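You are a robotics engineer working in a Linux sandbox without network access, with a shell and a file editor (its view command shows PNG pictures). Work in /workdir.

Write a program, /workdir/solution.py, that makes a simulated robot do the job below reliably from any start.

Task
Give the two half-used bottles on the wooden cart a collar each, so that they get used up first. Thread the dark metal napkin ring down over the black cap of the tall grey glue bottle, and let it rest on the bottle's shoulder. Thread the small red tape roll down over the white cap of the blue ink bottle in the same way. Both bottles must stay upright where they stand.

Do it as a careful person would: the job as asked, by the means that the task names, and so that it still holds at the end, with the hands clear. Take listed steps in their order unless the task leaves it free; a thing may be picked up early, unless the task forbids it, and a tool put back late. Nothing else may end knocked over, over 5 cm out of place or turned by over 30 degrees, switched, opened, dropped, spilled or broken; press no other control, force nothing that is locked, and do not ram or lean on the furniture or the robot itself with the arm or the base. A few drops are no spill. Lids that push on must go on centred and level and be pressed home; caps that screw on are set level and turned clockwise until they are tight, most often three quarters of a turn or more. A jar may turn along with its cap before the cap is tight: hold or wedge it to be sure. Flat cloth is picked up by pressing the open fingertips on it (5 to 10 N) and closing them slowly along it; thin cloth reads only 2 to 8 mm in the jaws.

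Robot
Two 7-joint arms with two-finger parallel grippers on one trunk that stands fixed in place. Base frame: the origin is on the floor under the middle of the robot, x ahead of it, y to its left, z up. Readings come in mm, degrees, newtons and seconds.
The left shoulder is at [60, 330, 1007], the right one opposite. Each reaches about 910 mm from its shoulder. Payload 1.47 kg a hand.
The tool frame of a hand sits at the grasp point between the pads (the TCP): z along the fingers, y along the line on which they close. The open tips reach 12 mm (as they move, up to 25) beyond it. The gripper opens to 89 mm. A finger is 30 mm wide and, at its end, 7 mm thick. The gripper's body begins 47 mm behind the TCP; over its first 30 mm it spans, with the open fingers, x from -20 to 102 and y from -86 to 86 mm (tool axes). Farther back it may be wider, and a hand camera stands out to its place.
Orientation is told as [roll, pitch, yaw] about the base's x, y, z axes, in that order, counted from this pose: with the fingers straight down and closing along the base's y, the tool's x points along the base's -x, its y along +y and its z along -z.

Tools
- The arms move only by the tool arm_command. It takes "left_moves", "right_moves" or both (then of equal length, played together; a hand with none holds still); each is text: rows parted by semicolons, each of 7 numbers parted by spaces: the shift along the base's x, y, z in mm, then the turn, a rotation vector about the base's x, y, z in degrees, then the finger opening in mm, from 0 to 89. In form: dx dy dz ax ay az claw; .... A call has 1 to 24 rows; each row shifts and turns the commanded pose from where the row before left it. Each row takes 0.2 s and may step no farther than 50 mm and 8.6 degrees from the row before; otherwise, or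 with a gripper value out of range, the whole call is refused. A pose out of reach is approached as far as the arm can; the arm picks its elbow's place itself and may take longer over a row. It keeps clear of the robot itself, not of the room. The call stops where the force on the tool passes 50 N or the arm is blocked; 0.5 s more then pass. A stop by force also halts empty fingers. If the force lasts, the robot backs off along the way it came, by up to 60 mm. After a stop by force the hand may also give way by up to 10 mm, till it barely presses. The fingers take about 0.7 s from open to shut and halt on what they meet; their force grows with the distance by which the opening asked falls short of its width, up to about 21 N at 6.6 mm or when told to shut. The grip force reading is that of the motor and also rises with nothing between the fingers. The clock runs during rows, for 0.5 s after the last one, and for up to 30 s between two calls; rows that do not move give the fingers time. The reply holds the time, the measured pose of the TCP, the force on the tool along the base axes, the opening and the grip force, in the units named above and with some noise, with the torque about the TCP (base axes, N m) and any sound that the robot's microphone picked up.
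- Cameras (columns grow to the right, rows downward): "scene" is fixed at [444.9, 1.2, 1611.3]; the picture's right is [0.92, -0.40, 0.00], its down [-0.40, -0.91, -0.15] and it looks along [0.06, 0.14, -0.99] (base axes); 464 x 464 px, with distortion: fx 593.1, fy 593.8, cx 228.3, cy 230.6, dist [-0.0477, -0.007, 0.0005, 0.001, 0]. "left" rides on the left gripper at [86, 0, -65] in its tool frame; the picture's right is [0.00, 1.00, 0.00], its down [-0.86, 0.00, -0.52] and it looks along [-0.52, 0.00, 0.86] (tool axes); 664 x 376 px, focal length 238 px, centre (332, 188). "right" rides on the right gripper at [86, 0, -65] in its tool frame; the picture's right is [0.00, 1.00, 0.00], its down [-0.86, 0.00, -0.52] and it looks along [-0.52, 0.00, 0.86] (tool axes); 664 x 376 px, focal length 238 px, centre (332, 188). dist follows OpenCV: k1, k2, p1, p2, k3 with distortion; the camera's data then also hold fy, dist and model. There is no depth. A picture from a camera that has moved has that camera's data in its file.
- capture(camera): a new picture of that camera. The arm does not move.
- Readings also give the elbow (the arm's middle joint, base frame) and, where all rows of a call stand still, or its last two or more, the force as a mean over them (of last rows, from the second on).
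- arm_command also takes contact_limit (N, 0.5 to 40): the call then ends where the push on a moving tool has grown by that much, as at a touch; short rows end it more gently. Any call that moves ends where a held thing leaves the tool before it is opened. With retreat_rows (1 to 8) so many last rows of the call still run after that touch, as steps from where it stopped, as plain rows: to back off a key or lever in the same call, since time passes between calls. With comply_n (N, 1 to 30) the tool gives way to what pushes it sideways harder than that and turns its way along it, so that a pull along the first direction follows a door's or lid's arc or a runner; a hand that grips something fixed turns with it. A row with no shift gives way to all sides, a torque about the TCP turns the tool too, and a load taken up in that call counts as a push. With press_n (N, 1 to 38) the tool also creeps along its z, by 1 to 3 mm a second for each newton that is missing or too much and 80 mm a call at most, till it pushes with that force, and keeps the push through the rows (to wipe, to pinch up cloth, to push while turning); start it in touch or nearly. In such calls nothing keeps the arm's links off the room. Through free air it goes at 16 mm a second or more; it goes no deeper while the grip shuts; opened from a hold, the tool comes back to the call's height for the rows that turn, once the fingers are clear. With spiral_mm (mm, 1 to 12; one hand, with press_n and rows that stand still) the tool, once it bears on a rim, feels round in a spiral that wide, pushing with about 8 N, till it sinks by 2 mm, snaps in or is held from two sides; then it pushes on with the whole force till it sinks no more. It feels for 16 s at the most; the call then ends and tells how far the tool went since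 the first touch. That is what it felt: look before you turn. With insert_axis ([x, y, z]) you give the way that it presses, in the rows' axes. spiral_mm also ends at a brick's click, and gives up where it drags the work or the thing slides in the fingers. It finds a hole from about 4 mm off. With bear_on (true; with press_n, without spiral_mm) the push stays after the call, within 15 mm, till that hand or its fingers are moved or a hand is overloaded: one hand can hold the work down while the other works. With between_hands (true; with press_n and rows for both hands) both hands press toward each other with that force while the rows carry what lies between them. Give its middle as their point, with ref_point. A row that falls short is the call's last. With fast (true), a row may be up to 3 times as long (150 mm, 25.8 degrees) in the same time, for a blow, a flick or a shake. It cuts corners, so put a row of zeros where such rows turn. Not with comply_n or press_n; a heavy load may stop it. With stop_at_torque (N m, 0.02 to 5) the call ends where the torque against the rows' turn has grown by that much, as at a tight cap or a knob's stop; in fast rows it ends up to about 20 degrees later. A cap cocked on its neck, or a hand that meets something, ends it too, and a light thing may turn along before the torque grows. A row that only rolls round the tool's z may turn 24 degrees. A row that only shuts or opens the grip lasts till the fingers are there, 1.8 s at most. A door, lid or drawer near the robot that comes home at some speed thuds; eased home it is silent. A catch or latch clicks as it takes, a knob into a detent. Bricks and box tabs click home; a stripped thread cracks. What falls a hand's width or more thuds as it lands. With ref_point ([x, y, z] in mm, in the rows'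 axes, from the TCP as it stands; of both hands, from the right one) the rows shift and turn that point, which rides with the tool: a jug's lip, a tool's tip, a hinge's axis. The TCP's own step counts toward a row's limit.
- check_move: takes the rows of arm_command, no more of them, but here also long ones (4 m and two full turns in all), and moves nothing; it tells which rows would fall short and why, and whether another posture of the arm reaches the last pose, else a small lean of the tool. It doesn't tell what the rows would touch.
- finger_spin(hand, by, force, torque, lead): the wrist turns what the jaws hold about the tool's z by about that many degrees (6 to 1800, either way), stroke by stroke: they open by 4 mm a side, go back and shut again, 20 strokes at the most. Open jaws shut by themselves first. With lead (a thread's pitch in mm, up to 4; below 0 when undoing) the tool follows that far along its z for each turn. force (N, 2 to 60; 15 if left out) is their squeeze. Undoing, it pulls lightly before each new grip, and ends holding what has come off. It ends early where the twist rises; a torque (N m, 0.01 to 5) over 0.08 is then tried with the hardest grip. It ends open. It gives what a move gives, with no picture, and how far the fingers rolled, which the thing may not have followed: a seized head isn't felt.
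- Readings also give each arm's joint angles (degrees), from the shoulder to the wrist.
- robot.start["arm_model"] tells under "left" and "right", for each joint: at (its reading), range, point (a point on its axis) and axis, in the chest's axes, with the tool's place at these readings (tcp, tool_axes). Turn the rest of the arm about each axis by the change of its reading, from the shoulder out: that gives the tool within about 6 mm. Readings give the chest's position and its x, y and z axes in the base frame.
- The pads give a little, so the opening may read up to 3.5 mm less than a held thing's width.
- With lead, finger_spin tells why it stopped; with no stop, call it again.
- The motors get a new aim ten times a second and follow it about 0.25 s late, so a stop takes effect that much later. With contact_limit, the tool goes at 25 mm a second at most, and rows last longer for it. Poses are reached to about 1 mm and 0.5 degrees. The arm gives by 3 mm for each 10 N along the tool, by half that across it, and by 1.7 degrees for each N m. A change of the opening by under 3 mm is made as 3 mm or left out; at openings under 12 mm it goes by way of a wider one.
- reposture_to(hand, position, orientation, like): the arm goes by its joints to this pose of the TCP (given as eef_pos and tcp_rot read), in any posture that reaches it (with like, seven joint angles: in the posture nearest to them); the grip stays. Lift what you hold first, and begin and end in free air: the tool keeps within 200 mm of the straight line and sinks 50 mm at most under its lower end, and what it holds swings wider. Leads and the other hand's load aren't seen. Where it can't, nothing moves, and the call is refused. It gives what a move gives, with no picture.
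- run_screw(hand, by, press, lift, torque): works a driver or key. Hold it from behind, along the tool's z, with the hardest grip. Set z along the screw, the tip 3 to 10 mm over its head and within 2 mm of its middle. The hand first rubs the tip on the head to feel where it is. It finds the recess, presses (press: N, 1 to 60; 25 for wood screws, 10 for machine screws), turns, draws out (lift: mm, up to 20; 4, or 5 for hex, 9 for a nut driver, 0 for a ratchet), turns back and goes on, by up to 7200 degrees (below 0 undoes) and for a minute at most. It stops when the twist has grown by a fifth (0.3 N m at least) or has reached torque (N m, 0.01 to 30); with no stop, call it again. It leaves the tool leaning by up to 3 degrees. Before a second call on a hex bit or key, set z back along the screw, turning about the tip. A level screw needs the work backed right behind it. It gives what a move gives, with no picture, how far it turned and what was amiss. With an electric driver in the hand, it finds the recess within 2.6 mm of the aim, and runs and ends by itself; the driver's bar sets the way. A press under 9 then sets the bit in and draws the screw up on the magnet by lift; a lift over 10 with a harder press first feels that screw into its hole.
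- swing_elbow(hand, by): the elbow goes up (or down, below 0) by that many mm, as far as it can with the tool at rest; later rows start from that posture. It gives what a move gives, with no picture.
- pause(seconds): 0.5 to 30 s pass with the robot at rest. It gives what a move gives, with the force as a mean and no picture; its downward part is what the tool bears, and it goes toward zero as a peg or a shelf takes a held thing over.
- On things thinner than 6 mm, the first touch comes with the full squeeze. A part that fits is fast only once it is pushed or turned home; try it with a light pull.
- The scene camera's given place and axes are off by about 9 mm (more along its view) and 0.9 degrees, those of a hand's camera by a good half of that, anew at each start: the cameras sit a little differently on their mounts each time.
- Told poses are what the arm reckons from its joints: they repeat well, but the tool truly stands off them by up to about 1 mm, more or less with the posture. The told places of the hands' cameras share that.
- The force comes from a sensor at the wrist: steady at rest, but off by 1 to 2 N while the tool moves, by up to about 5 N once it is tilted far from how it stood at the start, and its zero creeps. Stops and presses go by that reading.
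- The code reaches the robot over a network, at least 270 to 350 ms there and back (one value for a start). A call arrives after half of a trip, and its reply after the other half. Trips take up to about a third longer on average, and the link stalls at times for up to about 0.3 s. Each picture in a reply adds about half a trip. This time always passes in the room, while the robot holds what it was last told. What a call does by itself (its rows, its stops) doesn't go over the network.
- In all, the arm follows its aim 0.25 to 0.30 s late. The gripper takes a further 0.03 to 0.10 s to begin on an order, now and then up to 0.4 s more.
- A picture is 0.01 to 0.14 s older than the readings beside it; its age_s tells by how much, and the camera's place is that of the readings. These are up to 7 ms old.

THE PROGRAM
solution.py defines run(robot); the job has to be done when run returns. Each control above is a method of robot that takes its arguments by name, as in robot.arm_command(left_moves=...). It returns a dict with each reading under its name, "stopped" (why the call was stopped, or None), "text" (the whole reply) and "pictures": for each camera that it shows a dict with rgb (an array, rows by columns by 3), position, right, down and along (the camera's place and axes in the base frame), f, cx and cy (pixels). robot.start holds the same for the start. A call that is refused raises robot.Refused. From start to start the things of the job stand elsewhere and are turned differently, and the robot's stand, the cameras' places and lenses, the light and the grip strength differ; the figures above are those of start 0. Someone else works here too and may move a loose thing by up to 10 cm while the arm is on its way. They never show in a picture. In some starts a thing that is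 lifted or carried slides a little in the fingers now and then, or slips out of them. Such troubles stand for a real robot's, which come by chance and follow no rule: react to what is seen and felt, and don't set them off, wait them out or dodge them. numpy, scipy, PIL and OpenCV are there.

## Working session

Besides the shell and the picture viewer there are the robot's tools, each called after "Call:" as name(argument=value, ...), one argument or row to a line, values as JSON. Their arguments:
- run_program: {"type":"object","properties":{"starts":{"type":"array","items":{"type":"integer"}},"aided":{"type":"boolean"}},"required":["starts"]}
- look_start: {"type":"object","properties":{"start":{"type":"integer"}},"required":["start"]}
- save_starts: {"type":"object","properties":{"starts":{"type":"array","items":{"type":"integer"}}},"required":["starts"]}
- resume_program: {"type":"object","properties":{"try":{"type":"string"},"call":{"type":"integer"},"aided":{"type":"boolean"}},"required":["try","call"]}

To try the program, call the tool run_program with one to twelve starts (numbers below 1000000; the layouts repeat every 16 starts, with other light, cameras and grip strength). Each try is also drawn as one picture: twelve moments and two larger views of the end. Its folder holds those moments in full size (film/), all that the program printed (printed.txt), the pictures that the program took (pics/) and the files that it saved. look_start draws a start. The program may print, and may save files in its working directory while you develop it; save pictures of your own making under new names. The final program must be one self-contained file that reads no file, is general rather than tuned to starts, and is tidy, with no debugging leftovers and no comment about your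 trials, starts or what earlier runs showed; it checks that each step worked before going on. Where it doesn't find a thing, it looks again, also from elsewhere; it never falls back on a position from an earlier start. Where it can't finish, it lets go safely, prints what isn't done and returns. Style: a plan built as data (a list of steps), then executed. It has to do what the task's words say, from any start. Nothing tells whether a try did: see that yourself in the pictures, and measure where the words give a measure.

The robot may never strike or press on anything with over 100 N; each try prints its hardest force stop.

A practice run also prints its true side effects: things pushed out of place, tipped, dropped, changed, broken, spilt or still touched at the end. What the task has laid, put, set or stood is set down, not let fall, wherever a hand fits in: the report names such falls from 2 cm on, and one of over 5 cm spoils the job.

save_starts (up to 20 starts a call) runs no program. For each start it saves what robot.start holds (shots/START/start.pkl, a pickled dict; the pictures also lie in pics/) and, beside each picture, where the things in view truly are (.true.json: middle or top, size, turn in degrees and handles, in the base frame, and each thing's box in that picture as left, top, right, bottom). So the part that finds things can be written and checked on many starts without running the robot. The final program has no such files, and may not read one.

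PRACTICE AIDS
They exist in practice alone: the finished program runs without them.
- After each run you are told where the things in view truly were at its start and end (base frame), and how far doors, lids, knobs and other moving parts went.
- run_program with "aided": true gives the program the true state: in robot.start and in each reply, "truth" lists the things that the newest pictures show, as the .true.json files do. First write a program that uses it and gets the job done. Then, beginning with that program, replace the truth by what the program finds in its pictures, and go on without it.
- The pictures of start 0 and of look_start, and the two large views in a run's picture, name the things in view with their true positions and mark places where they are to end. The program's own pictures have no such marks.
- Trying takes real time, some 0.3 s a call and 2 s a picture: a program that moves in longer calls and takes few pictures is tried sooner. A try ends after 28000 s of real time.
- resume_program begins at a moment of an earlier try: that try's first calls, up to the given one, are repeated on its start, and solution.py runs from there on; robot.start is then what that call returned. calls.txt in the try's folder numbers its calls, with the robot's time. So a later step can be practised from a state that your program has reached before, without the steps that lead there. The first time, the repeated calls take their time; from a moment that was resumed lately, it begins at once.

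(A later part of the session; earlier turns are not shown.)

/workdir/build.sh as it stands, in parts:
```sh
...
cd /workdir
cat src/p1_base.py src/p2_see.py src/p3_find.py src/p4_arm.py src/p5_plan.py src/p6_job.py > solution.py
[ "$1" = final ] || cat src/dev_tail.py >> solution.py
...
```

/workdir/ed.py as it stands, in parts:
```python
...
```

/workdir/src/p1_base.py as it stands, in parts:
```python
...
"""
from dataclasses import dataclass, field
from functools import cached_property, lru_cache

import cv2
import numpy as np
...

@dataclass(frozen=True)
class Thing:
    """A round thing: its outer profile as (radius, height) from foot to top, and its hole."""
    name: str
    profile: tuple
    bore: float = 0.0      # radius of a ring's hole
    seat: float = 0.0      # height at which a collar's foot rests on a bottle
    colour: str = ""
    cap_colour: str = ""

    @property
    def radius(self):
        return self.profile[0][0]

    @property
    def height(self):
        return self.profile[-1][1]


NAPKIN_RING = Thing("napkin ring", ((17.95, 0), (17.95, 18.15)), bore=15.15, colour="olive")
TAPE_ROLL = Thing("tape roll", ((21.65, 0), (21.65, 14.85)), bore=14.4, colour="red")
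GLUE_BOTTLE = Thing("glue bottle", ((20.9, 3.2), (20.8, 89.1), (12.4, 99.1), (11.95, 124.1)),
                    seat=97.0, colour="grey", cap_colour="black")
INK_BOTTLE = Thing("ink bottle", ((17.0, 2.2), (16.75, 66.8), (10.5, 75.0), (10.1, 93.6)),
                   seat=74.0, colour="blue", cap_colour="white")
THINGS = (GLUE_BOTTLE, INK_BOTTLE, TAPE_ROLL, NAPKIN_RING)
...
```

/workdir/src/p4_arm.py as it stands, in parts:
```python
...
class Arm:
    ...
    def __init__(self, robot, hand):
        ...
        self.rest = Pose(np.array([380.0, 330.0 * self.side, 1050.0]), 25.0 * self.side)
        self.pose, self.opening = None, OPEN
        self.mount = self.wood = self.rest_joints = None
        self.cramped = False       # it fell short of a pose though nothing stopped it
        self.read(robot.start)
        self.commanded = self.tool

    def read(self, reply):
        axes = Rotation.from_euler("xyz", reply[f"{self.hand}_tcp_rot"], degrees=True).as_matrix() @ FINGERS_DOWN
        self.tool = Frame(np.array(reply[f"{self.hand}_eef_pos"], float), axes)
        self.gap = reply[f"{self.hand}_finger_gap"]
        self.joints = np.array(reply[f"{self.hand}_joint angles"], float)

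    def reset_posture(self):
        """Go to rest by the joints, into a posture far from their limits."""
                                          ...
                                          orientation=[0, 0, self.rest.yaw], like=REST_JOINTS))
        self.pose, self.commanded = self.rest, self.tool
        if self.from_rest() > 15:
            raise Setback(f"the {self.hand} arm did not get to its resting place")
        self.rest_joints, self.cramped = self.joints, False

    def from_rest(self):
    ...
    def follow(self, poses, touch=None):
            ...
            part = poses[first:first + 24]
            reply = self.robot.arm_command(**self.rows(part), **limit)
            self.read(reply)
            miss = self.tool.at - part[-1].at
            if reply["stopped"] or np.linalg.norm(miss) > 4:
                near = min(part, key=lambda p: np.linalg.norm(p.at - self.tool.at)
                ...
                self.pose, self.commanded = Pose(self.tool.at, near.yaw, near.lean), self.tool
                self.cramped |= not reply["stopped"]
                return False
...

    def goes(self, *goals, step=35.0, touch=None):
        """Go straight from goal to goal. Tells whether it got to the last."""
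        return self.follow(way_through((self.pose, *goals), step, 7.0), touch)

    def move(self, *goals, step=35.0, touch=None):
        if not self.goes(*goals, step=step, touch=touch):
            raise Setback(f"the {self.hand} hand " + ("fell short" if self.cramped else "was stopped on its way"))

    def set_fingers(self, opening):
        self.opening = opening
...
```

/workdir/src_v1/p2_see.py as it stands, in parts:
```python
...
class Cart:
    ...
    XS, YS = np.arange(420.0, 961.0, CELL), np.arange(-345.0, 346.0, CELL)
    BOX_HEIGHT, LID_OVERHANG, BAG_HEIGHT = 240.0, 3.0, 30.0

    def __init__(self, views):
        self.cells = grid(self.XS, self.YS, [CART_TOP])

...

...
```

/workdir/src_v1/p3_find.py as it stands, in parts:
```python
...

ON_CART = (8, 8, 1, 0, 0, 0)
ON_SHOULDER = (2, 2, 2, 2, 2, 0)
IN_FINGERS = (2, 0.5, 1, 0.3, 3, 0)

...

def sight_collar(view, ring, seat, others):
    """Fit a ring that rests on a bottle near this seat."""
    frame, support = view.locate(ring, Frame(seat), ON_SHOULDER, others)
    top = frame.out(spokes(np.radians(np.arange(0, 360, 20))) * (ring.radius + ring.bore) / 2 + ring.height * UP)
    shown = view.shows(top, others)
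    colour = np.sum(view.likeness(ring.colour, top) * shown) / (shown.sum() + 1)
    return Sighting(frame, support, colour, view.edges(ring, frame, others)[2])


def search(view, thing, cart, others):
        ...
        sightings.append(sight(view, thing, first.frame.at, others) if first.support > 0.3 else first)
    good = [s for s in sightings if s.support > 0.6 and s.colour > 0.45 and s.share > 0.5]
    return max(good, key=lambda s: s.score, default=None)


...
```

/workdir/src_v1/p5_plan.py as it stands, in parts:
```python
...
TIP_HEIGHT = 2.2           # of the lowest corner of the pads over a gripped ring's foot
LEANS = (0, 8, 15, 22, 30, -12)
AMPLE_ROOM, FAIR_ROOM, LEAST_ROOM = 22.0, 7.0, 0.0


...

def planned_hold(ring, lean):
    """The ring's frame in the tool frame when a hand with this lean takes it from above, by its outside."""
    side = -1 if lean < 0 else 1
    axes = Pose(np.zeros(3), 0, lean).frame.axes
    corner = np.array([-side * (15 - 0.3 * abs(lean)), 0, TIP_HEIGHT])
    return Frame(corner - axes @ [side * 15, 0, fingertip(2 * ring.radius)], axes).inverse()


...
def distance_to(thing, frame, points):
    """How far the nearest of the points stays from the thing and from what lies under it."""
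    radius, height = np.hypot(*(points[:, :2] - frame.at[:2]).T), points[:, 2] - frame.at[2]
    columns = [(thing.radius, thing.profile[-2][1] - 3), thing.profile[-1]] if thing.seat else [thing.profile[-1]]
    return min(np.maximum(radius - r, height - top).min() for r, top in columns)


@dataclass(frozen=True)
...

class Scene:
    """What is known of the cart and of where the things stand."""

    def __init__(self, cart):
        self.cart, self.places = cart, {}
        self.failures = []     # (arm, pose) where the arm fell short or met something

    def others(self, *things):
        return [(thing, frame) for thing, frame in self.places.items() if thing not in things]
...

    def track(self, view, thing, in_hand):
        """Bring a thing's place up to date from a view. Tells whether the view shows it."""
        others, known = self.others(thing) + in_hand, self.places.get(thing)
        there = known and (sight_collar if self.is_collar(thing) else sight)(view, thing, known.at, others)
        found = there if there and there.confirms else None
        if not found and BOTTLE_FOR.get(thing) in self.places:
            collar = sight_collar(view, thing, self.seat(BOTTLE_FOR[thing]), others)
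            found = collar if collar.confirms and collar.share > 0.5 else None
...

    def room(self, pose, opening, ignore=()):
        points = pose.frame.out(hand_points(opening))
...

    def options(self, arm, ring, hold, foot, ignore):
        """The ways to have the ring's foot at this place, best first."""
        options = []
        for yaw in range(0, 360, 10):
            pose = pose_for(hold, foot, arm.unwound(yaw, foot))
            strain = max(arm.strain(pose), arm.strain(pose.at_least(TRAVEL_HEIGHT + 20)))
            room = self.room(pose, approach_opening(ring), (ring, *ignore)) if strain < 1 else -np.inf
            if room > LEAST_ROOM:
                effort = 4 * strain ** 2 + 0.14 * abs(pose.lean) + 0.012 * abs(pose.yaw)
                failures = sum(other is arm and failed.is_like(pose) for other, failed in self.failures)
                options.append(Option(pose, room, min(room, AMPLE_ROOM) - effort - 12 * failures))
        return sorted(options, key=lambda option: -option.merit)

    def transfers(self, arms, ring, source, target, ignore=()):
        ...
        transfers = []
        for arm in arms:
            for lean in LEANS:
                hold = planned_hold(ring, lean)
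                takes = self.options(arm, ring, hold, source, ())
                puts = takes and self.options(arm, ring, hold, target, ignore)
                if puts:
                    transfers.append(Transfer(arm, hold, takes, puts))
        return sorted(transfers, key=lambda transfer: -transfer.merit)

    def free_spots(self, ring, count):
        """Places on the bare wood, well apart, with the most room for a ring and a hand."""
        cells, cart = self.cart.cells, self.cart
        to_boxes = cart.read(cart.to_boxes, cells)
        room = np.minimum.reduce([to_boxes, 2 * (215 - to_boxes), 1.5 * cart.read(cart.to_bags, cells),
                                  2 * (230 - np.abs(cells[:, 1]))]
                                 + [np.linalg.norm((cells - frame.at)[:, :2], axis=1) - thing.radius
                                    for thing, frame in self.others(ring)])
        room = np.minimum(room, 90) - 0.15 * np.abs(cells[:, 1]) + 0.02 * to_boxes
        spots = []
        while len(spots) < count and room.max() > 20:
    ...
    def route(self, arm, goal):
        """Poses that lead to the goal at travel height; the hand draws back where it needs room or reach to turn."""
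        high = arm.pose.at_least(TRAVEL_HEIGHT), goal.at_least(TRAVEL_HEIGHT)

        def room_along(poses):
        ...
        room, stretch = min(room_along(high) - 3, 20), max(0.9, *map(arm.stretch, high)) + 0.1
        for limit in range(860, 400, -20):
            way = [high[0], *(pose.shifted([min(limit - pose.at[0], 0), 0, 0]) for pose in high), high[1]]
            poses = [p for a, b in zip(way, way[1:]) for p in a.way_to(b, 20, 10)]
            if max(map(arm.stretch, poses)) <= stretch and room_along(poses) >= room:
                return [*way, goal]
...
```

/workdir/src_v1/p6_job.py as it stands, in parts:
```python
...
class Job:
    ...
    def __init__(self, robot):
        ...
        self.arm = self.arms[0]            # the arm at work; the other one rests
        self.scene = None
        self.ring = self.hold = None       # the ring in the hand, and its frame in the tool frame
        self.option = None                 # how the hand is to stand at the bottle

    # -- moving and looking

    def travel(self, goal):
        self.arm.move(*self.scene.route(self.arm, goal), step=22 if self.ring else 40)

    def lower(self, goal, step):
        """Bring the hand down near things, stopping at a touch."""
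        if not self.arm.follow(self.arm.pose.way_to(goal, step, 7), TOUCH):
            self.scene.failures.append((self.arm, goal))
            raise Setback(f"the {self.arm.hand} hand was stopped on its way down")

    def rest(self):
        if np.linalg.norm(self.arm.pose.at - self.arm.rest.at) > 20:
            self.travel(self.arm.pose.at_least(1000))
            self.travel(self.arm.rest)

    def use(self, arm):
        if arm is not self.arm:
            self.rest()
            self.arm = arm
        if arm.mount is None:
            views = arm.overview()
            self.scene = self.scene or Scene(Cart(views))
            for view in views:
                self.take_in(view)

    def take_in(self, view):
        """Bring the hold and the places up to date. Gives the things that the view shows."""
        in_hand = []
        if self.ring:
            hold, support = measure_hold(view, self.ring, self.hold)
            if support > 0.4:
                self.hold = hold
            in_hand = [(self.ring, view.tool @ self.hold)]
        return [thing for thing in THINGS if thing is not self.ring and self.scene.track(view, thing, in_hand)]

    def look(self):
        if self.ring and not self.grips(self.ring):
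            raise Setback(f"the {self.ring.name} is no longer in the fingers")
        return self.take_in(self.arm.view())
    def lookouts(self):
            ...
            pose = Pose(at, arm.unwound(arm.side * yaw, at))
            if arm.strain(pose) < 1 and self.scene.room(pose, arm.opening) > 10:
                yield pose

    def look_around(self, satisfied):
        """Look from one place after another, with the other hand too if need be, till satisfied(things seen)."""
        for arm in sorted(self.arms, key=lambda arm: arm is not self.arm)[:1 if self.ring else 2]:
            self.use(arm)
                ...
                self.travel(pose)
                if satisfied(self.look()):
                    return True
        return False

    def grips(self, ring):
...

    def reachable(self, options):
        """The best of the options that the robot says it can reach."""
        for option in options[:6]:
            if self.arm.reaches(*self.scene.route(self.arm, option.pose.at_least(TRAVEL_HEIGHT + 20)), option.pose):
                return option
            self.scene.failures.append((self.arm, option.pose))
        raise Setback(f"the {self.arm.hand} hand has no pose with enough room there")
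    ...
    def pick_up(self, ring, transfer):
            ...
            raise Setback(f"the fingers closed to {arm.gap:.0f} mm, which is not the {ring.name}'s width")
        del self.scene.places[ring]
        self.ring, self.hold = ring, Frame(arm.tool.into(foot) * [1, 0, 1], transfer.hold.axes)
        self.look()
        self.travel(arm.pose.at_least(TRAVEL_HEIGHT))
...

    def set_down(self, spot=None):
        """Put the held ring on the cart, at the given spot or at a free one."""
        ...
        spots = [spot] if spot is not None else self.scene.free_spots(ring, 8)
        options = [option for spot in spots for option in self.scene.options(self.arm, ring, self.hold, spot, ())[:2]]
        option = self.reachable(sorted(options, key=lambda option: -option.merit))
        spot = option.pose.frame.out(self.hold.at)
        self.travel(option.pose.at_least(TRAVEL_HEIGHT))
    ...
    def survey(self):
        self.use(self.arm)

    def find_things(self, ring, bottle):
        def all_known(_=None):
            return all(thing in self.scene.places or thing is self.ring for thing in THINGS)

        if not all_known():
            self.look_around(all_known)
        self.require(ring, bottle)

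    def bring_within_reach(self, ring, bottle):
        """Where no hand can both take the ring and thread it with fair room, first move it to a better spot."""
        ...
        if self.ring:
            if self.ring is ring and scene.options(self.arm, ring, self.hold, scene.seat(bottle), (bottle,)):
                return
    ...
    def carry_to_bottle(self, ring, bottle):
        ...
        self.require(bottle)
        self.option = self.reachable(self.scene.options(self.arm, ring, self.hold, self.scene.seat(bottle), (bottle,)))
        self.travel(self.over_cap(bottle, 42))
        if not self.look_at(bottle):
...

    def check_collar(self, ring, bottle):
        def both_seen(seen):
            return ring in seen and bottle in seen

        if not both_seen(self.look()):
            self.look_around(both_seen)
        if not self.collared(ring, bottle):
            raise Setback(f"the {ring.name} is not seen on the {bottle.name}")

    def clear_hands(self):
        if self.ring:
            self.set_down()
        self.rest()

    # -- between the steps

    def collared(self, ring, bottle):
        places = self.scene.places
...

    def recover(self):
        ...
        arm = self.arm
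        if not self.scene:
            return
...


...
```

```bash
cd /workdir && python - <<'E'
from ed import sub
sub('p1_base.py',('from dataclasses import dataclass, field','from dataclasses import dataclass, field, replace'))
sub('p5_plan.py',
('''LEANS = (0, 8, 15, 22, 30, -12)
AMPLE_ROOM, FAIR_ROOM, LEAST_ROOM = 22.0, 7.0, 0.0
''','''# The hand's lean, and how far the pads stay back from the ring's middle.
GRIPS = ((0, 0), (8, 0), (15, 0), (22, 0), (30, 0), (-12, 0), (30, 7))
AMPLE_ROOM, FAIR_ROOM, LEAST_ROOM = 22.0, 7.0, 0.0
TURN_PRICE = 0.04          # mm of room that a degree of turning with a ring has to gain
'''),
('''def planned_hold(ring, lean):
    """The ring's frame in the tool frame when a hand with this lean takes it from above, by its outside."""''',
'''def planned_hold(ring, lean, back):
    """The ring's frame in the tool frame when a hand takes it from above, by its outside."""'''),
('''(15 - 0.3 * abs(lean)), 0, TIP_HEIGHT])''','''(15 - 0.3 * abs(lean) + back), 0, TIP_HEIGHT])'''),
('''class Scene:
''','''@dataclass(frozen=True)
class Transfer:
    """An arm and a hold with the options for taking a ring, and the least room on the best one's way."""
    arm: Arm
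    hold: Frame
    takes: list
    room: float

    @property
    def merit(self):
        return self.takes[0].merit


def best_first(choices):
    return sorted(choices, key=lambda choice: -choice.merit)


def turning_from(yaw, options):
    """The options as they rank for a hand that comes with a ring at this yaw."""
    return best_first(replace(option, merit=option.merit - TURN_PRICE * abs(option.pose.yaw - yaw))
                      for option in options)


class Scene:
'''),
('''    def options(self, arm, ring, hold, foot, ignore):
        """The ways to have the ring's foot at this place, best first."""
        options = []
        for yaw in range(0, 360, 10):
            pose = pose_for(hold, foot, arm.unwound(yaw, foot))
            strain = max(arm.strain(pose), arm.strain(pose.at_least(TRAVEL_HEIGHT + 20)))
            room = self.room(pose, approach_opening(ring), (ring, *ignore)) if strain < 1 else -np.inf
            if room > LEAST_ROOM:
                effort = 4 * strain ** 2 + 0.14 * abs(pose.lean) + 0.012 * abs(pose.yaw)
                failures = sum(other is arm and failed.is_like(pose) for other, failed in self.failures)
                options.append(Option(pose, room, min(room, AMPLE_ROOM) - effort - 12 * failures))
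        return sorted(options, key=lambda option: -option.merit)
''','''    def rate(self, arm, pose, opening, ignore):
        """The pose as an option; None if it is out of reach or leaves no room."""
        strain = max(arm.strain(pose), arm.strain(pose.at_least(TRAVEL_HEIGHT + 10)))
        room = self.room(pose, opening, ignore) if strain < 1 else -np.inf
        if room <= LEAST_ROOM:
            return None
        effort = 4 * strain ** 2 + 0.14 * abs(pose.lean) + 0.012 * abs(pose.yaw)
        failures = sum(other is arm and failed.is_like(pose) for other, failed in self.failures)
        return Option(pose, room, min(room, AMPLE_ROOM) - effort - 12 * failures)

    def options(self, arm, ring, hold, foot, ignore=()):
        """The ways to have the ring's foot at this place."""
        poses = [pose_for(hold, foot, arm.unwound(yaw, foot)) for yaw in range(0, 360, 10)]
        return list(filter(None, (self.rate(arm, pose, approach_opening(ring), (ring, *ignore)) for pose in poses)))
'''),
('''        for arm in arms:
            for lean in LEANS:
                hold = planned_hold(ring, lean)
                takes = self.options(arm, ring, hold, source, ())
                puts = takes and self.options(arm, ring, hold, target, ignore)
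                if puts:
                    transfers.append(Transfer(arm, hold, takes, puts))
        return sorted(transfers, key=lambda transfer: -transfer.merit)
''','''        for arm, (lean, back) in product(arms, GRIPS):
            hold = planned_hold(ring, lean, back)
            takes = self.options(arm, ring, hold, source)
            puts = takes and self.options(arm, ring, hold, target, ignore)
            if not puts:
                continue
            for k, take in enumerate(takes):
                put = turning_from(take.pose.yaw, puts)[0]
                merit = min(take.merit, put.merit) + 0.3 * max(take.merit, put.merit) - 1.5 * back
                takes[k] = replace(take, merit=merit)
            takes = best_first(takes)
            put = turning_from(takes[0].pose.yaw, puts)[0]
            transfers.append(Transfer(arm, hold, takes, min(takes[0].room - back, put.room)))
        return best_first(transfers)
'''),
('''        """Poses that lead to the goal at travel height; the hand draws back where it needs room or reach to turn."""
        high = arm.pose.at_least(TRAVEL_HEIGHT), goal.at_least(TRAVEL_HEIGHT)
''','''        """Poses that lead to the goal at travel height.

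        Where the hand needs room or reach to turn, it rises or draws back, if it can no farther than the cart goes.
        """
        high = arm.pose.at_least(TRAVEL_HEIGHT), goal.at_least(TRAVEL_HEIGHT)
        front = self.cart.back.min() - self.cart.DEPTH + 55
'''),
('''        for limit in range(860, 400, -20):
            way = [high[0], *(pose.shifted([min(limit - pose.at[0], 0), 0, 0]) for pose in high), high[1]]
            poses = [p for a, b in zip(way, way[1:]) for p in a.way_to(b, 20, 10)]
''','''        detours = grid(np.arange(max(pose.at[0] for pose in high), 360, -20), [0, 30, 60])
        for limit, rise in sorted(detours, key=lambda d: d[1] - 0.2 * d[0] + 5 * max(front - d[0], 0)):
            way = [high[0], *(pose.shifted([min(limit - pose.at[0], 0), 0, rise]) for pose in high), high[1]]
            poses = way_through(way, 20, 10)
'''),
('''

@dataclass(frozen=True)
class Transfer:
    """An arm and a hold with the options for taking a ring and for putting it."""
    arm: Arm
    hold: Frame
    takes: list
    puts: list

    @property
    def room(self):
        return min(self.takes[0].room, self.puts[0].room)

    @property
    def merit(self):
        merits = self.takes[0].merit, self.puts[0].merit
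        return min(merits) + 0.2 * max(merits)
''',''),
('2 * (215 - to_boxes)','2 * (cart.DEPTH - 5 - to_boxes)'))
sub('p1_base.py',('from functools import cached_property, lru_cache\n','from functools import cached_property, lru_cache\nfrom itertools import product\n'))
sub('p2_see.py',('''    BOX_HEIGHT, LID_OVERHANG, BAG_HEIGHT = 240.0, 3.0, 30.0
''','''    BOX_HEIGHT, LID_OVERHANG, BAG_HEIGHT = 240.0, 3.0, 30.0
    DEPTH = 220.0      # of the bare wood in front of the nearest box
'''))
E
cat > tplan2.py <<'E'
from tplan import *
def mk(s):
    T,dx,dy=layout(s); r=R(); r.start=pickle.load(open(f'shots/{s}/start.pkl','rb'))
    arms=[Arm(r,'left'),Arm(r,'right')]; sc=Scene(fake_cart(dx,dy))
    for n,t in TH.items(): sc.places[t]=Frame(np.r_[T[n]['centre'][:2],730.])
    return arms,sc
if __name__=='__main__':
  for s in range(16):
    arms,sc=mk(s); print(s,end=': ')
    for ring,b in((NAPKIN_RING,GLUE_BOTTLE),(TAPE_ROLL,INK_BOTTLE)):
        t=time.time(); seat=sc.seat(b); tr=sc.transfers(arms,ring,sc.places[ring].at,seat,(b,))
        if tr:
            x=tr[0]; tk=x.takes[0]; pt=turning_from(tk.pose.yaw,sc.options(x.arm,ring,x.hold,seat,(b,)))[0]
            x.arm.pose=tk.pose; x.arm.opening=30; w=sc.route(x.arm,pt.pose)
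            print('%s l%.0f take %.0f (%.0f,%.1f) put %.0f (%.0f,%.1f) back %.0f rise %.0f edge %.0f'%(x.arm.hand[0],tk.pose.lean,tk.pose.yaw,tk.room,x.arm.strain(tk.pose),pt.pose.yaw,pt.room,x.arm.strain(pt.pose.at_least(910)),max(w[0].at[0]-w[1].at[0],w[3].at[0]-w[2].at[0]),w[1].at[2]-w[0].at[2],min(w[1].at[0],w[2].at[0])-sc.cart.back.min()+220),end=' | ')
        else: print('NONE',end=' | ')
        sc.places[ring]=sc.places[b].shifted(b.seat*UP)
    print()
E
python tplan2.py
```

```text
0: l l-0 take 0 (28,0.0) put 0 (34,0.0) back 0 rise 0 edge 46 | l l30 take -10 (25,0.6) put 0 (10,0.1) back 0 rise 0 edge 108 | 
1: r l8 take -40 (8,0.7) put 10 (76,1.0) back 0 rise 0 edge 82 | l l-12 take 110 (21,0.0) put 110 (66,0.7) back 0 rise 0 edge 64 | 
2: l l22 take 0 (21,0.0) put 0 (45,0.1) back 0 rise 0 edge 131 | r l-0 take -50 (21,0.1) put -50 (57,0.0) back 0 rise 0 edge 20 | 
3: l l22 take -10 (32,0.3) put 0 (60,0.0) back 0 rise 0 edge 75 | l l30 take 0 (48,0.4) put -20 (48,1.0) back 0 rise 0 edge 120 | 
4: l l8 take 80 (23,0.0) put 80 (99,0.0) back 0 rise 0 edge 45 | r l15 take -10 (93,0.0) put -10 (25,0.0) back 0 rise 0 edge 28 | 
5: r l30 take 0 (9,0.1) put 0 (31,0.2) back 20 rise 0 edge 160 | l l30 take 10 (21,0.1) put 10 (96,0.0) back 0 rise 0 edge 21 | 
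6: l l-0 take -10 (14,0.6) put -10 (87,0.2) back 0 rise 0 edge 70 | l l30 take 10 (108,0.0) put 10 (4,0.6) back 20 rise 0 edge 81 | 
7: l l-0 take 40 (22,0.0) put 40 (34,0.2) back 0 rise 0 edge 18 | r l22 take 0 (64,0.0) put 0 (27,0.0) back 0 rise 0 edge 15 | 
8: r l-0 take -30 (23,0.0) put -30 (86,0.0) back 0 rise 0 edge 10 | l l15 take 220 (10,0.0) put 30 (22,0.0) back 100 rise 0 edge 56 | 
9: l l22 take 0 (37,0.2) put 10 (23,0.0) back 0 rise 0 edge 153 | r l22 take 10 (100,0.4) put -10 (28,0.1) back 0 rise 0 edge 21 | 
10: l l8 take 30 (27,0.0) put 30 (57,0.0) back 0 rise 0 edge 33 | l l-0 take 20 (38,0.0) put 20 (33,0.0) back 0 rise 0 edge 18 | 
11: l l30 take 20 (16,0.8) put 20 (67,0.0) back 0 rise 0 edge 110 | l l8 take 0 (22,0.0) put 0 (52,0.0) back 0 rise 0 edge 24 | 
12: r l15 take -40 (24,0.0) put -40 (65,0.0) back 0 rise 0 edge 20 | l l-0 take 10 (38,0.0) put 10 (38,0.0) back 0 rise 0 edge 6 | 
13: r l15 take -50 (20,0.0) put -50 (65,0.0) back 0 rise 0 edge 47 | r l8 take 0 (38,0.0) put 0 (44,0.3) back 0 rise 0 edge 35 | 
14: r l15 take 0 (28,0.0) put 0 (56,0.4) back 0 rise 0 edge 83 | l l-0 take 10 (80,0.0) put 10 (31,0.5) back 0 rise 0 edge 36 | 
15: r l15 take -260 (20,0.2) put -260 (24,0.3) back 0 rise 0 edge 131 | r l22 take -40 (12,0.0) put -40 (110,0.0) back 0 rise 0 edge 39 | 
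```

```bash
cd /workdir && python - <<'E'
from tplan import *
for s in range(16):
    T,dx,dy=layout(s)
    print(s,dx,dy,[(int(T[n]['centre'][0]-dx),int(T[n]['centre'][1]-dy)) for n in TH], T.get('cart pull out tray',{}).get('handles'), T.get('card box',{}).get('centre'))
# front edge from scene picture of start 0
import cv2
c=json.load(open('start0/pics/000_scene.json')); 
for u,v in((168,151),(247,338),(310,97)):
    d=np.array(c['along'])+(u-c['cx'])/c['f']*np.array(c['right'])+(v-c['cy'])/c['f']*np.array(c['down']); p=np.array(c['position']); print(p+d*(730-p[2])/d[2])
E
```

```text
0 0 0 [(533, 117), (611, 37), (598, 129), (674, 132)] [[480.0, -180.0, 635.0]] [785.0, -145.0, 828.0]
1 100 -50 [(634, -54), (569, 121), (603, 197), (551, -38)] None None
2 50 0 [(654, 111), (620, -58), (506, 98), (518, 12)] None [835.0, -145.0, 828.0]
3 100 -50 [(564, -59), (623, 98), (617, 236), (623, -113)] None None
4 0 -50 [(594, 136), (532, 211), (516, 20), (670, -80)] None [785.0, -195.0, 828.0]
5 50 -100 [(696, -39), (651, 170), (658, 62), (511, 224)] None None
6 50 0 [(630, 42), (557, -4), (571, 234), (693, -35)] None [835.0, -145.0, 828.0]
7 50 0 [(505, -94), (608, 84), (504, 120), (680, -64)] None None
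8 50 -50 [(604, -92), (497, 91), (562, 92), (644, 239)] None [835.0, -195.0, 828.0]
9 100 -50 [(642, 88), (655, 213), (510, 230), (676, -127)] None None
10 0 0 [(624, 14), (520, 129), (590, 234), (505, 15)] None [785.0, -145.0, 828.0]
11 50 -50 [(679, -8), (600, 192), (511, 56), (575, 46)] None None
12 0 -50 [(658, -78), (508, -31), (511, 228), (493, 101)] None [785.0, -195.0, 828.0]
13 50 -50 [(535, -110), (611, -119), (522, 41), (615, 44)] None [835.0, -195.0, 828.0]
14 100 0 [(571, -24), (641, -96), (522, 57), (611, 190)] None None
15 0 -50 [(617, -109), (629, -38), (643, 37), (527, 75)] None [785.0, -195.0, 828.0]
[464.50402092 277.07646699 730.        ]
[461.08529843 -30.00781762 730.        ]
[700.84316848 268.58835183 730.        ]
```

```bash
cd /workdir && python - <<'E'
from ed import sub
sub('p2_see.py',('DEPTH = 220.0 ','DEPTH = 240.0 '))
sub('p5_plan.py',('self.cart.DEPTH + 55','self.cart.DEPTH + 70'),('2 * (cart.DEPTH - 5 - to_boxes)','2 * (cart.DEPTH - 25 - to_boxes)'),
('2 * (230 - np.abs(cells[:, 1]))','2 * (160 - np.abs(cells[:, 1]))'),
('''        """The pose as an option; None if it is out of reach or leaves no room."""
        strain = max(arm.strain(pose), arm.strain(pose.at_least(TRAVEL_HEIGHT + 10)))
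        room = self.room(pose, opening, ignore) if strain < 1 else -np.inf
''','''        """The pose as an option; None if it is out of reach, leaves no room or keeps failing."""
        strain = max(arm.strain(pose), arm.strain(pose.at_least(TRAVEL_HEIGHT + 20)))
        failures = sum(other is arm and failed.is_like(pose) for other, failed in self.failures)
        room = self.room(pose, opening, ignore) if strain < 1 and failures < 3 else -np.inf
'''),
('''        failures = sum(other is arm and failed.is_like(pose) for other, failed in self.failures)
        return Option(''','''        return Option('''))
sub('p6_job.py',
('''        self.option = None                 # how the hand is to stand at the bottle
''','''        self.option = None                 # how the hand is to stand at the bottle
        self.lost = set()                  # things that a look from all sides did not show
'''),
('''        if np.linalg.norm(self.arm.pose.at - self.arm.rest.at) > 20:
            self.travel(self.arm.pose.at_least(1000))
            self.travel(self.arm.rest)
''','''        """Take the hand clear of the cart, and put the arm back in its usual posture."""
        arm = self.arm
        if arm.from_rest() > 20:
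            clear = arm.pose.at_least(TRAVEL_HEIGHT + 60)
            if not (arm.goes(*self.scene.route(arm, arm.rest)) if self.scene else arm.goes(arm.rest)):
                arm.goes(replace(arm.pose.at_least(clear.at[2]), at=arm.rest.at))
        if arm.from_rest() > 150:
            raise Setback(f"the {arm.hand} hand did not get clear of the cart")
        if arm.cramped or np.abs(arm.joints - arm.rest_joints).max() > 30:
            arm.reset_posture()
'''))
E
grep -n "def rest" -A14 src/p6_job.py
```

```text
32:    def rest(self):
33-        """Take the hand clear of the cart, and put the arm back in its usual posture."""
34-        arm = self.arm
35-        if arm.from_rest() > 20:
36-            clear = arm.pose.at_least(TRAVEL_HEIGHT + 60)
37-            if not (arm.goes(*self.scene.route(arm, arm.rest)) if self.scene else arm.goes(arm.rest)):
38-                arm.goes(replace(arm.pose.at_least(clear.at[2]), at=arm.rest.at))
39-        if arm.from_rest() > 150:
40-            raise Setback(f"the {arm.hand} hand did not get clear of the cart")
41-        if arm.cramped or np.abs(arm.joints - arm.rest_joints).max() > 30:
42-            arm.reset_posture()
43-
44-    def use(self, arm):
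45-        if arm is not self.arm:
46-            self.rest()
```

```bash
cd /workdir && python - <<'E'
from ed import sub
sub('p4_arm.py',
('''        self.pose, self.opening = None, OPEN
        self.mount = self.wood = self.rest_joints = None
        self.cramped = False       # it fell short of a pose though nothing stopped it
        self.read(robot.start)
        self.commanded = self.tool
''','''        self.read(robot.start)
        self.pose, self.commanded = Pose(self.tool.at, robot.start[f"{hand}_tcp_rot"][2]), self.tool
        self.opening, self.rest_joints = OPEN, self.joints
        self.mount = self.wood = None
        self.cramped = False       # it has fallen short of a pose though nothing stopped it
'''),
('''        self.joints = np.array(reply[f"{self.hand}_joint angles"], float)
''','''        self.joints = np.array(reply[f"{self.hand}_joint angles"], float)
        self.stopped = reply["stopped"]
'''),
('''        self.pose, self.commanded = self.rest, self.tool
        if self.from_rest() > 15:
            raise Setback(f"the {self.hand} arm did not get to its resting place")
        self.rest_joints, self.cramped = self.joints, False
''','''        self.pose, self.commanded = replace(self.rest, at=self.tool.at), self.tool
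        if self.from_rest() > 15:
            raise Setback(f"the {self.hand} arm did not get to its resting place")
        self.rest_joints, self.cramped = self.joints, False
'''),
('''            reply = self.robot.arm_command(**self.rows(part), **limit)
            self.read(reply)
''','''            self.read(self.robot.arm_command(**self.rows(part), **limit))
'''),
('if reply["stopped"] or np','if self.stopped or np'),
('self.cramped |= not reply["stopped"]','self.cramped |= not self.stopped'),
('''    def goes(self, *goals, step=35.0, touch=None):
        """Go straight from goal to goal. Tells whether it got to the last."""
        return self.follow(way_through((self.pose, *goals), step, 7.0), touch)

    def move(self, *goals, step=35.0, touch=None):
        if not self.goes(*goals, step=step, touch=touch):
            raise Setback(f"the {self.hand} hand " + ("fell short" if self.cramped else "was stopped on its way"))
''','''    def move(self, *goals, step=35.0, touch=None):
        """Go straight from goal to goal."""
        if not self.follow(way_through((self.pose, *goals), step, 7.0), touch):
            raise Setback(self.stopped or f"the {self.hand} hand fell short")
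'''))
sub('p1_base.py',('from itertools import product','from itertools import cycle, product'),('from dataclasses','from contextlib import suppress\nfrom dataclasses'))
sub('p3_find.py',
('''ON_SHOULDER = (2, 2, 2, 2, 2, 0)
''','''ON_EDGE = (8, 1, 8, 0, 15, 0)
ON_SHOULDER = (2, 2, 2, 2, 2, 0)
'''),
('''ON_CART = (8''','''# How far a guess may be off, along and about the thing's own axes.
ON_CART = (8'''),
('''def sight_collar(view, ring, seat, others):
    """Fit a ring that rests on a bottle near this seat."""
    frame, support = view.locate(ring, Frame(seat), ON_SHOULDER, others)
    top = frame.out(spokes(np.radians(np.arange(0, 360, 20))) * (ring.radius + ring.bore) / 2 + ring.height * UP)
    shown = view.shows(top, others)
    colour = np.sum(view.likeness(ring.colour, top) * shown) / (shown.sum() + 1)
    return Sighting(frame, support, colour, view.edges(ring, frame, others)[2])
''','''def sight_ring(view, ring, guess, slack, others):
    """Fit a ring that does not lie flat on the cart."""
    frame, support = view.locate(ring, guess, slack, others)
    rim = frame.out(spokes(np.radians(np.arange(0, 360, 20))) * (ring.radius + ring.bore) / 2 + (ring.height - 2) * UP)
    shown = view.shows(rim, others)
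    colour = np.sum(view.likeness(ring.colour, rim) * shown) / (shown.sum() + 1)
    return Sighting(frame, support, colour, view.edges(ring, frame, others)[2])


def standing_on_edge(ring, place, heading):
    """The frame of a ring that stands on its edge at this place, with its axis along the heading."""
    axis = spokes(np.radians(heading))
    middle = np.append(place[:2], CART_TOP + ring.radius)
    return Frame(middle - ring.height / 2 * axis, np.column_stack([np.cross(UP, axis), UP, axis]))


def search_on_edge(view, ring, cart, others):
    """The best sighting of a ring that stands on its edge anywhere on the cart, or None."""
    feet = cart.cells[cart.read(cart.to_boxes, cart.cells) > 0]
    feet = feet[view.shows(feet + ring.radius * UP)]
    if not len(feet):
        return None
    around = spokes(np.radians(np.arange(0, 360, 45)))
    body = np.vstack([around * 8 + 1.7 * ring.radius * UP, around * 8 + 0.3 * ring.radius * UP])
    match = (view.likeness(ring.colour, feet[:, None] + body).mean(1)
             * (1 - view.likeness(ring.colour, feet[:, None] + around * (ring.radius + 14) + ring.radius * UP).mean(1)))
    sightings = []
    for _ in range(3):
        if match.max() > 0.3:
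            foot = feet[match.argmax()]
            match = match * (np.linalg.norm(feet - foot, axis=1) > 10)
            first = max((sight_ring(view, ring, standing_on_edge(ring, foot, heading), ON_EDGE, others)
                         for heading in np.arange(0.0, 180.0, 22.5)), key=lambda s: s.support)
            sightings.append(sight_ring(view, ring, first.frame, ON_EDGE, others))
    return max((s for s in sightings if s.is_find), key=lambda s: s.score, default=None)
'''),
('''    @property
    def confirms(self):''','''    @property
    def is_find(self):
        return self.support > 0.6 and self.colour > 0.45 and self.share > 0.5

    @property
    def confirms(self):'''),
('''    good = [s for s in sightings if s.support > 0.6 and s.colour > 0.45 and s.share > 0.5]
    return max(good, key=lambda s: s.score, default=None)
''','''    return max((s for s in sightings if s.is_find), key=lambda s: s.score, default=None)
'''))
sub('p5_plan.py',
('''        there = known and (sight_collar if self.is_collar(thing) else sight)(view, thing, known.at, others)
''','''        if self.is_collar(thing):
            there = sight_ring(view, thing, Frame(known.at), ON_SHOULDER, others)
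        else:
            there = known and sight(view, thing, known.at, others)
'''),
('collar = sight_collar(view, thing, self.seat(BOTTLE_FOR[thing]), others)','collar = sight_ring(view, thing, Frame(self.seat(BOTTLE_FOR[thing])), ON_SHOULDER, others)'))
s=open('src/p6_job.py').read()
a=s.index('    def travel(self, goal):'); b=s.index('    def take_in(self, view):')
s=s[:a]+'''    def travel(self, goal):
        self.arm.move(*(self.scene.route(self.arm, goal) if self.scene else [goal]), step=22 if self.ring else 40)

    def lower(self, goal, step):
        """Bring the hand down near things, stopping at a touch."""
        try:
            self.arm.move(goal, step=step, touch=TOUCH)
        except Setback:
            self.scene.failures.append((self.arm, goal))
            raise

    def rest(self):
        """Take the hand clear of the cart, if need be without turning it, and put the arm in its usual posture."""
        arm = self.arm
        with suppress(Setback):
            if arm.from_rest() > 20:
                self.travel(arm.rest)
        with suppress(Setback):
            if arm.from_rest() > 20:
                arm.move(arm.pose.at_least(TRAVEL_HEIGHT), replace(arm.pose, at=arm.rest.at))
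        if arm.from_rest() > 150:
            raise Setback(f"the {arm.hand} hand did not get clear of the cart")
        if arm.cramped or np.abs(arm.joints - arm.rest_joints).max() > 30:
            arm.reset_posture()

    def use(self, arm):
        """Go on with this arm. The first time, it looks over the cart."""
        if arm is not self.arm:
            self.rest()
            self.arm = arm
        if not (arm.mount and self.scene):
            views = arm.overview()
            self.scene = self.scene or Scene(Cart(views))
            for view in views:
                self.take_in(view)

'''+s[b:]
open('src/p6_job.py','w').write(s)
sub('p6_job.py',
('''        self.scene = None
''','''        self.surveyors = cycle(self.arms)
        self.scene = None
'''),
('''            if arm.strain(pose) < 1 and self.scene.room(pose, arm.opening) > 10:
                yield pose
''','''            if self.scene.room(pose, arm.opening) > 10 and arm.strain(pose) < 1 and self.reaches(pose):
                yield pose
'''),
('''        """Look from one place after another, with the other hand too if need be, till satisfied(things seen)."""
        for arm''','''        """Look from here, then from place after place, with the other hand too, till satisfied(things seen)."""
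        if satisfied(self.look()):
            return
        for arm'''),
('''                if satisfied(self.look()):
                    return True
        return False
''','''                if satisfied(self.look()):
                    return
'''),
('''    def reachable(self, options):
        """The best of the options that the robot says it can reach."""
        for option in options[:6]:
            if self.arm.reaches(*self.scene.route(self.arm, option.pose.at_least(TRAVEL_HEIGHT + 20)), option.pose):
                return option
''','''    def reaches(self, pose):
        """Whether there is a free way to the pose that the robot says the arm can go."""
        try:
            return self.arm.reaches(*self.scene.route(self.arm, pose.at_least(TRAVEL_HEIGHT + 10)), pose)
        except Setback:
            return False

    def reachable(self, options):
        """The first of the options that the arm reaches."""
        for option in options[:6]:
            if self.reaches(option.pose):
                return option
'''),
('''        options = [option for spot in spots for option in self.scene.options(self.arm, ring, self.hold, spot, ())[:2]]
        option = self.reachable(sorted(options, key=lambda option: -option.merit))
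''','''        options = [option for spot in spots for option in self.ways_to_put(spot)[:2]]
        option = self.reachable(best_first(options))
'''),
('''    def set_down(self, spot=None):''','''    def ways_to_put(self, foot, *ignore):
        """The options for having the held ring's foot at this place, best first."""
        return turning_from(self.arm.pose.yaw, self.scene.options(self.arm, self.ring, self.hold, foot, ignore))

    def set_down(self, spot=None):'''),
('''        self.use(self.arm)

    def find_things(self, ring, bottle):
        def all_known(_=None):
            return all(thing in self.scene.places or thing is self.ring for thing in THINGS)

        if not all_known():
            self.look_around(all_known)
        self.require(ring, bottle)
''','''        self.use(next(self.surveyors))

    def find_things(self, ring, bottle):
        def missing():
            wanted = set(THINGS) - self.lost | {ring, bottle}
            return wanted - set(self.scene.places) - {self.ring}

        if not self.scene:
            raise Impasse("the cart has not been made out")
        if missing():
            self.look_around(lambda seen: not missing())
        self.lost |= missing()
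        for thing in missing() & {ring, bottle}:
            raise (Setback if self.ring else Impasse)(f"the {thing.name} is not seen from any side")

    def collared(self, ring, bottle):
        places = self.scene.places
        return ring in places and bottle in places and np.linalg.norm(places[ring].at - self.scene.seat(bottle)) < 8
'''),
('scene.options(self.arm, ring, self.hold, scene.seat(bottle), (bottle,)):','self.ways_to_put(scene.seat(bottle), bottle):'),
('self.reachable(self.scene.options(self.arm, ring, self.hold, self.scene.seat(bottle), (bottle,)))','self.reachable(self.ways_to_put(self.scene.seat(bottle), bottle))'),
('self.over_cap(bottle, 42)','self.over_cap(bottle, 28)'),
('''    def check_collar(self, ring, bottle):
        def both_seen(seen):
            return ring in seen and bottle in seen

        if not both_seen(self.look()):
            self.look_around(both_seen)
''','''    def check_collars(self, ring, bottle):
        """See this collar on its bottle, and any earlier one too."""
        unseen = {ring, bottle}.union(*(pair for pair in BOTTLE_FOR.items() if self.collared(*pair)))

        def all_seen(seen):
            unseen.difference_update(seen)
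            return not unseen

        self.look_around(all_seen)
'''),
('''    def clear_hands(self):
        if self.ring:
            self.set_down()
        self.rest()

    # -- between the steps

    def collared(self, ring, bottle):
        places = self.scene.places
        return ring in places and bottle in places and np.linalg.norm(places[ring].at - self.scene.seat(bottle)) < 8

''','''    def empty_hand(self):
        if self.ring:
            self.set_down()

    # -- between the steps

'''),
('''        if not self.scene:
            return
        if self.ring:
            arm.set_fingers(arm.opening)
            if not self.grips(self.ring):
                self.ring = None
''','''        if self.ring:
            arm.set_fingers(arm.opening)
            if not self.grips(self.ring):
                print(f"the {self.ring.name} has slipped out of the fingers")
                self.ring = None
'''),
('''        arm.follow(arm.pose.way_to(arm.pose.at_least(TRAVEL_HEIGHT), 15, 7))
''','''        with suppress(Setback):
            arm.move(arm.pose.at_least(TRAVEL_HEIGHT), step=15)
        if arm.cramped and not self.ring:
            self.rest()
'''))
s=open('src/p6_job.py').read()
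s=s[:s.index('@dataclass(frozen=True)\nclass Stage')]+'''@dataclass(frozen=True)
class Stage:
    """Steps that reach one aim. One that returns True ends the stage; after a setback they begin again."""
    aim: str
    steps: tuple
    things: tuple = ()
    attempts: int = 3


COLLAR_STEPS = (Job.find_things, Job.collared, Job.bring_within_reach, Job.take_ring,
                Job.carry_to_bottle, Job.thread_ring, Job.let_go, Job.check_collars)
COLLARS = [Stage(f"thread the {ring.name} onto the {bottle.name}", COLLAR_STEPS, (ring, bottle), 8)
           for ring, bottle in BOTTLE_FOR.items()]
PLAN = [Stage("bring the arms to rest", (Job.get_ready,)),
        Stage("survey the cart", (Job.survey,), attempts=4),
        *COLLARS,
        *COLLARS,      # the second round only acts on a collar that is not on its bottle
        Stage("set down what is still held", (Job.empty_hand,)),
        Stage("take the hands clear", (Job.rest,))]


def carry_out(stage, job, robot):
    """Tells whether the stage reached its aim."""
    for _ in range(stage.attempts):
        try:
            for step in stage.steps:
                if step(job, *stage.things):
                    break
            return True
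        except (Setback, robot.Refused) as setback:
            print(f"{stage.aim}: {setback}")
            with suppress(Setback, robot.Refused):
                job.recover()
            if isinstance(setback, Impasse):
                break
    return False


def run(robot):
    job = Job(robot)
    reached = {stage.aim: carry_out(stage, job, robot) for stage in PLAN}
    for aim in reached:
        if not reached[aim]:
            print(f"NOT DONE: {aim}")
'''
open('src/p6_job.py','w').write(s)
E
./build.sh
```

```text
1294 solution.py
```

```bash
cd /workdir && python - <<'E'
from ed import sub
s=open('src/p5_plan.py').read()
a=s.index('    def track(self, view, thing, in_hand):'); b=s.index('    def room(self, pose')
s=s[:a]+'''    def is_on_edge(self, ring):
        return ring in self.places and abs(self.places[ring].axes[2, 2]) < 0.5

    def revisit(self, view, thing, others):
        """A sighting of a thing where it was last seen, or None if that is not known."""
        known = self.places.get(thing)
        if self.is_collar(thing):
            return sight_ring(view, thing, Frame(known.at), ON_SHOULDER, others)
        if self.is_on_edge(thing):
            return sight_ring(view, thing, known, ON_EDGE, others)
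        return known and sight(view, thing, known.at, others)

    def track(self, view, thing, in_hand):
        """Bring a thing's place up to date from a view. Tells whether the view shows it."""
        others = self.others(thing) + in_hand
        there = self.revisit(view, thing, others)
        found = there if there and there.confirms else None
        if not found and BOTTLE_FOR.get(thing) in self.places:
            collar = sight_ring(view, thing, Frame(self.seat(BOTTLE_FOR[thing])), ON_SHOULDER, others)
            found = collar if collar.confirms and collar.share > 0.5 else None
        searched = not found
        if searched:
            found = search(view, thing, self.cart, others)
        if thing in self.fallen and not (found and found.support > 0.9):
            rivals = found, search(view, thing, self.cart, others), search_on_edge(view, thing, self.cart, others)
            found = max(filter(None, rivals), key=lambda sighting: sighting.support, default=None)
        if searched and found and there and not there.refutes and found.score < 0.5:
            found = None
        if found:
            self.places[thing] = found.frame
        elif there and there.refutes:
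            del self.places[thing]
        return bool(found)

'''+s[b:]
open('src/p5_plan.py','w').write(s)
sub('p5_plan.py',
('''        self.failures = []     # (arm, pose) where the arm fell short or met something
''','''        self.failures = []     # (arm, pose) where the arm fell short or met something
        self.fallen = set()    # rings that have slipped from the fingers, and so may stand on edge
'''),
('''    def free_spots(self, ring, count):''','''    def pushes(self, arms, ring):
        """The ways to tip a ring off its edge by pushing its top along its axis with shut fingers, best first."""
        frame, pushes = self.places[ring], []
        middle = frame.out(ring.height / 2 * UP)
        for direction in (frame.axes[:, 2], -frame.axes[:, 2]):
            landing = middle + (ring.height / 2 + ring.radius) * direction
            space = self.space_at(ring, landing[None])[0] - ring.radius
            heading = np.degrees(np.arctan2(direction[1], direction[0]))
            for arm, lean, quarter in product(arms, (0, 15, 30), (0, 90, 180, 270)):
                pose = Pose(np.zeros(3), arm.unwound(heading + quarter, middle), lean)
                tips = pose.frame.out(grid([-15.5, 15.5], [-7.5, 7.5], [fingertip(0)]))
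                tips = tips[tips[:, 2] < tips[:, 2].min() + 5]
                lead = tips.mean(0) + direction * np.max((tips - tips.mean(0)) @ direction)
                contact = pose.shifted(middle + (ring.radius - 7) * UP - ring.height / 2 * direction - lead)
                start, end = (self.rate(arm, contact.shifted(k * direction), 0, (ring,)) for k in (-7, PUSH_LENGTH))
                if start and end and space > -5:
                    pushes.append(Push(arm, start, end, min(start.merit, end.merit) + 0.3 * min(space, 50)))
        return best_first(pushes)

    def space_at(self, ring, spots):
        """How far each spot lies from the boxes, the bags, the other things and the cart's edge."""
        cart = self.cart
        to_edge = spots[:, 0] - cart.back.min() + cart.DEPTH
        return np.minimum.reduce([cart.read(cart.to_boxes, spots), cart.read(cart.to_bags, spots), to_edge]
                                 + [np.linalg.norm((spots - frame.at)[:, :2], axis=1) - thing.radius
                                    for thing, frame in self.others(ring)])

    def free_spots(self, ring, count):'''),
('''        cells, cart = self.cart.cells, self.cart
        to_boxes = cart.read(cart.to_boxes, cells)
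        room = np.minimum.reduce([to_boxes, 2 * (cart.DEPTH - 25 - to_boxes), 1.5 * cart.read(cart.to_bags, cells),
                                  2 * (160 - np.abs(cells[:, 1]))]
                                 + [np.linalg.norm((cells - frame.at)[:, :2], axis=1) - thing.radius
                                    for thing, frame in self.others(ring)])
        room = np.minimum(room, 90) - 0.15 * np.abs(cells[:, 1]) + 0.02 * to_boxes
''','''        cells = self.cart.cells[np.abs(self.cart.cells[:, 1]) < 130]
        room = np.minimum(self.space_at(ring, cells), 75) - 0.15 * np.abs(cells[:, 1]) - 0.03 * (cells[:, 0] - 600)
'''),
('''def best_first(choices):''','''@dataclass(frozen=True)
class Push:
    """An arm with the options at which its push begins and ends."""
    arm: Arm
    start: Option
    end: Option
    merit: float


def best_first(choices):'''),
('''TURN_PRICE = 0.04 ''','''PUSH_LENGTH = 24.0         # tips a ring that stands on its edge well past its balance
TURN_PRICE = 0.04 '''),
('''    radius, height = np.hypot(*(points[:, :2] - frame.at[:2]).T), points[:, 2] - frame.at[2]
    columns = [(thing.radius, thing.profile[-2][1] - 3), thing.profile[-1]] if thing.seat else [thing.profile[-1]]
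''','''    radius, height = np.hypot(*(points[:, :2] - frame.at[:2]).T), points[:, 2] - frame.at[2]
    columns = [(thing.radius, thing.profile[-2][1] - 3), thing.profile[-1]] if thing.seat else [thing.profile[-1]]
    if abs(frame.axes[2, 2]) < 0.5:
        columns = [(np.hypot(thing.radius, thing.height), thing.radius)]
'''))
sub('p6_job.py',
('''                self.ring = None
        elif''','''                self.scene.fallen.add(self.ring)
                self.ring = None
        elif'''),
('''        del self.scene.places[ring]
        self.ring, self.hold''','''        del self.scene.places[ring]
        self.scene.fallen.discard(ring)
        self.ring, self.hold'''),
('''    def bring_within_reach(self, ring, bottle):''','''    def lay_flat(self, ring, bottle):
        """Tip the ring over if it stands on its edge."""
        scene = self.scene
        if not scene.is_on_edge(ring):
            return
        self.empty_hand()
        push = next(iter(scene.pushes(self.arms, ring)), None)
        if not push:
            raise Impasse(f"the {ring.name} stands on its edge where no hand can tip it over")
        self.use(push.arm)
        self.reachable([push.start])
        self.arm.set_fingers(0)
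        self.travel(push.start.pose.at_least(TRAVEL_HEIGHT))
        self.look()
        if not any(self.arm is again.arm and again.start.pose.is_like(push.start.pose) and (push := again)
                   for again in scene.pushes([self.arm], ring)):
            raise Setback("things no longer stand as they did")

    def bring_within_reach(self, ring, bottle):'''))
E
```

```text
(no output)
```

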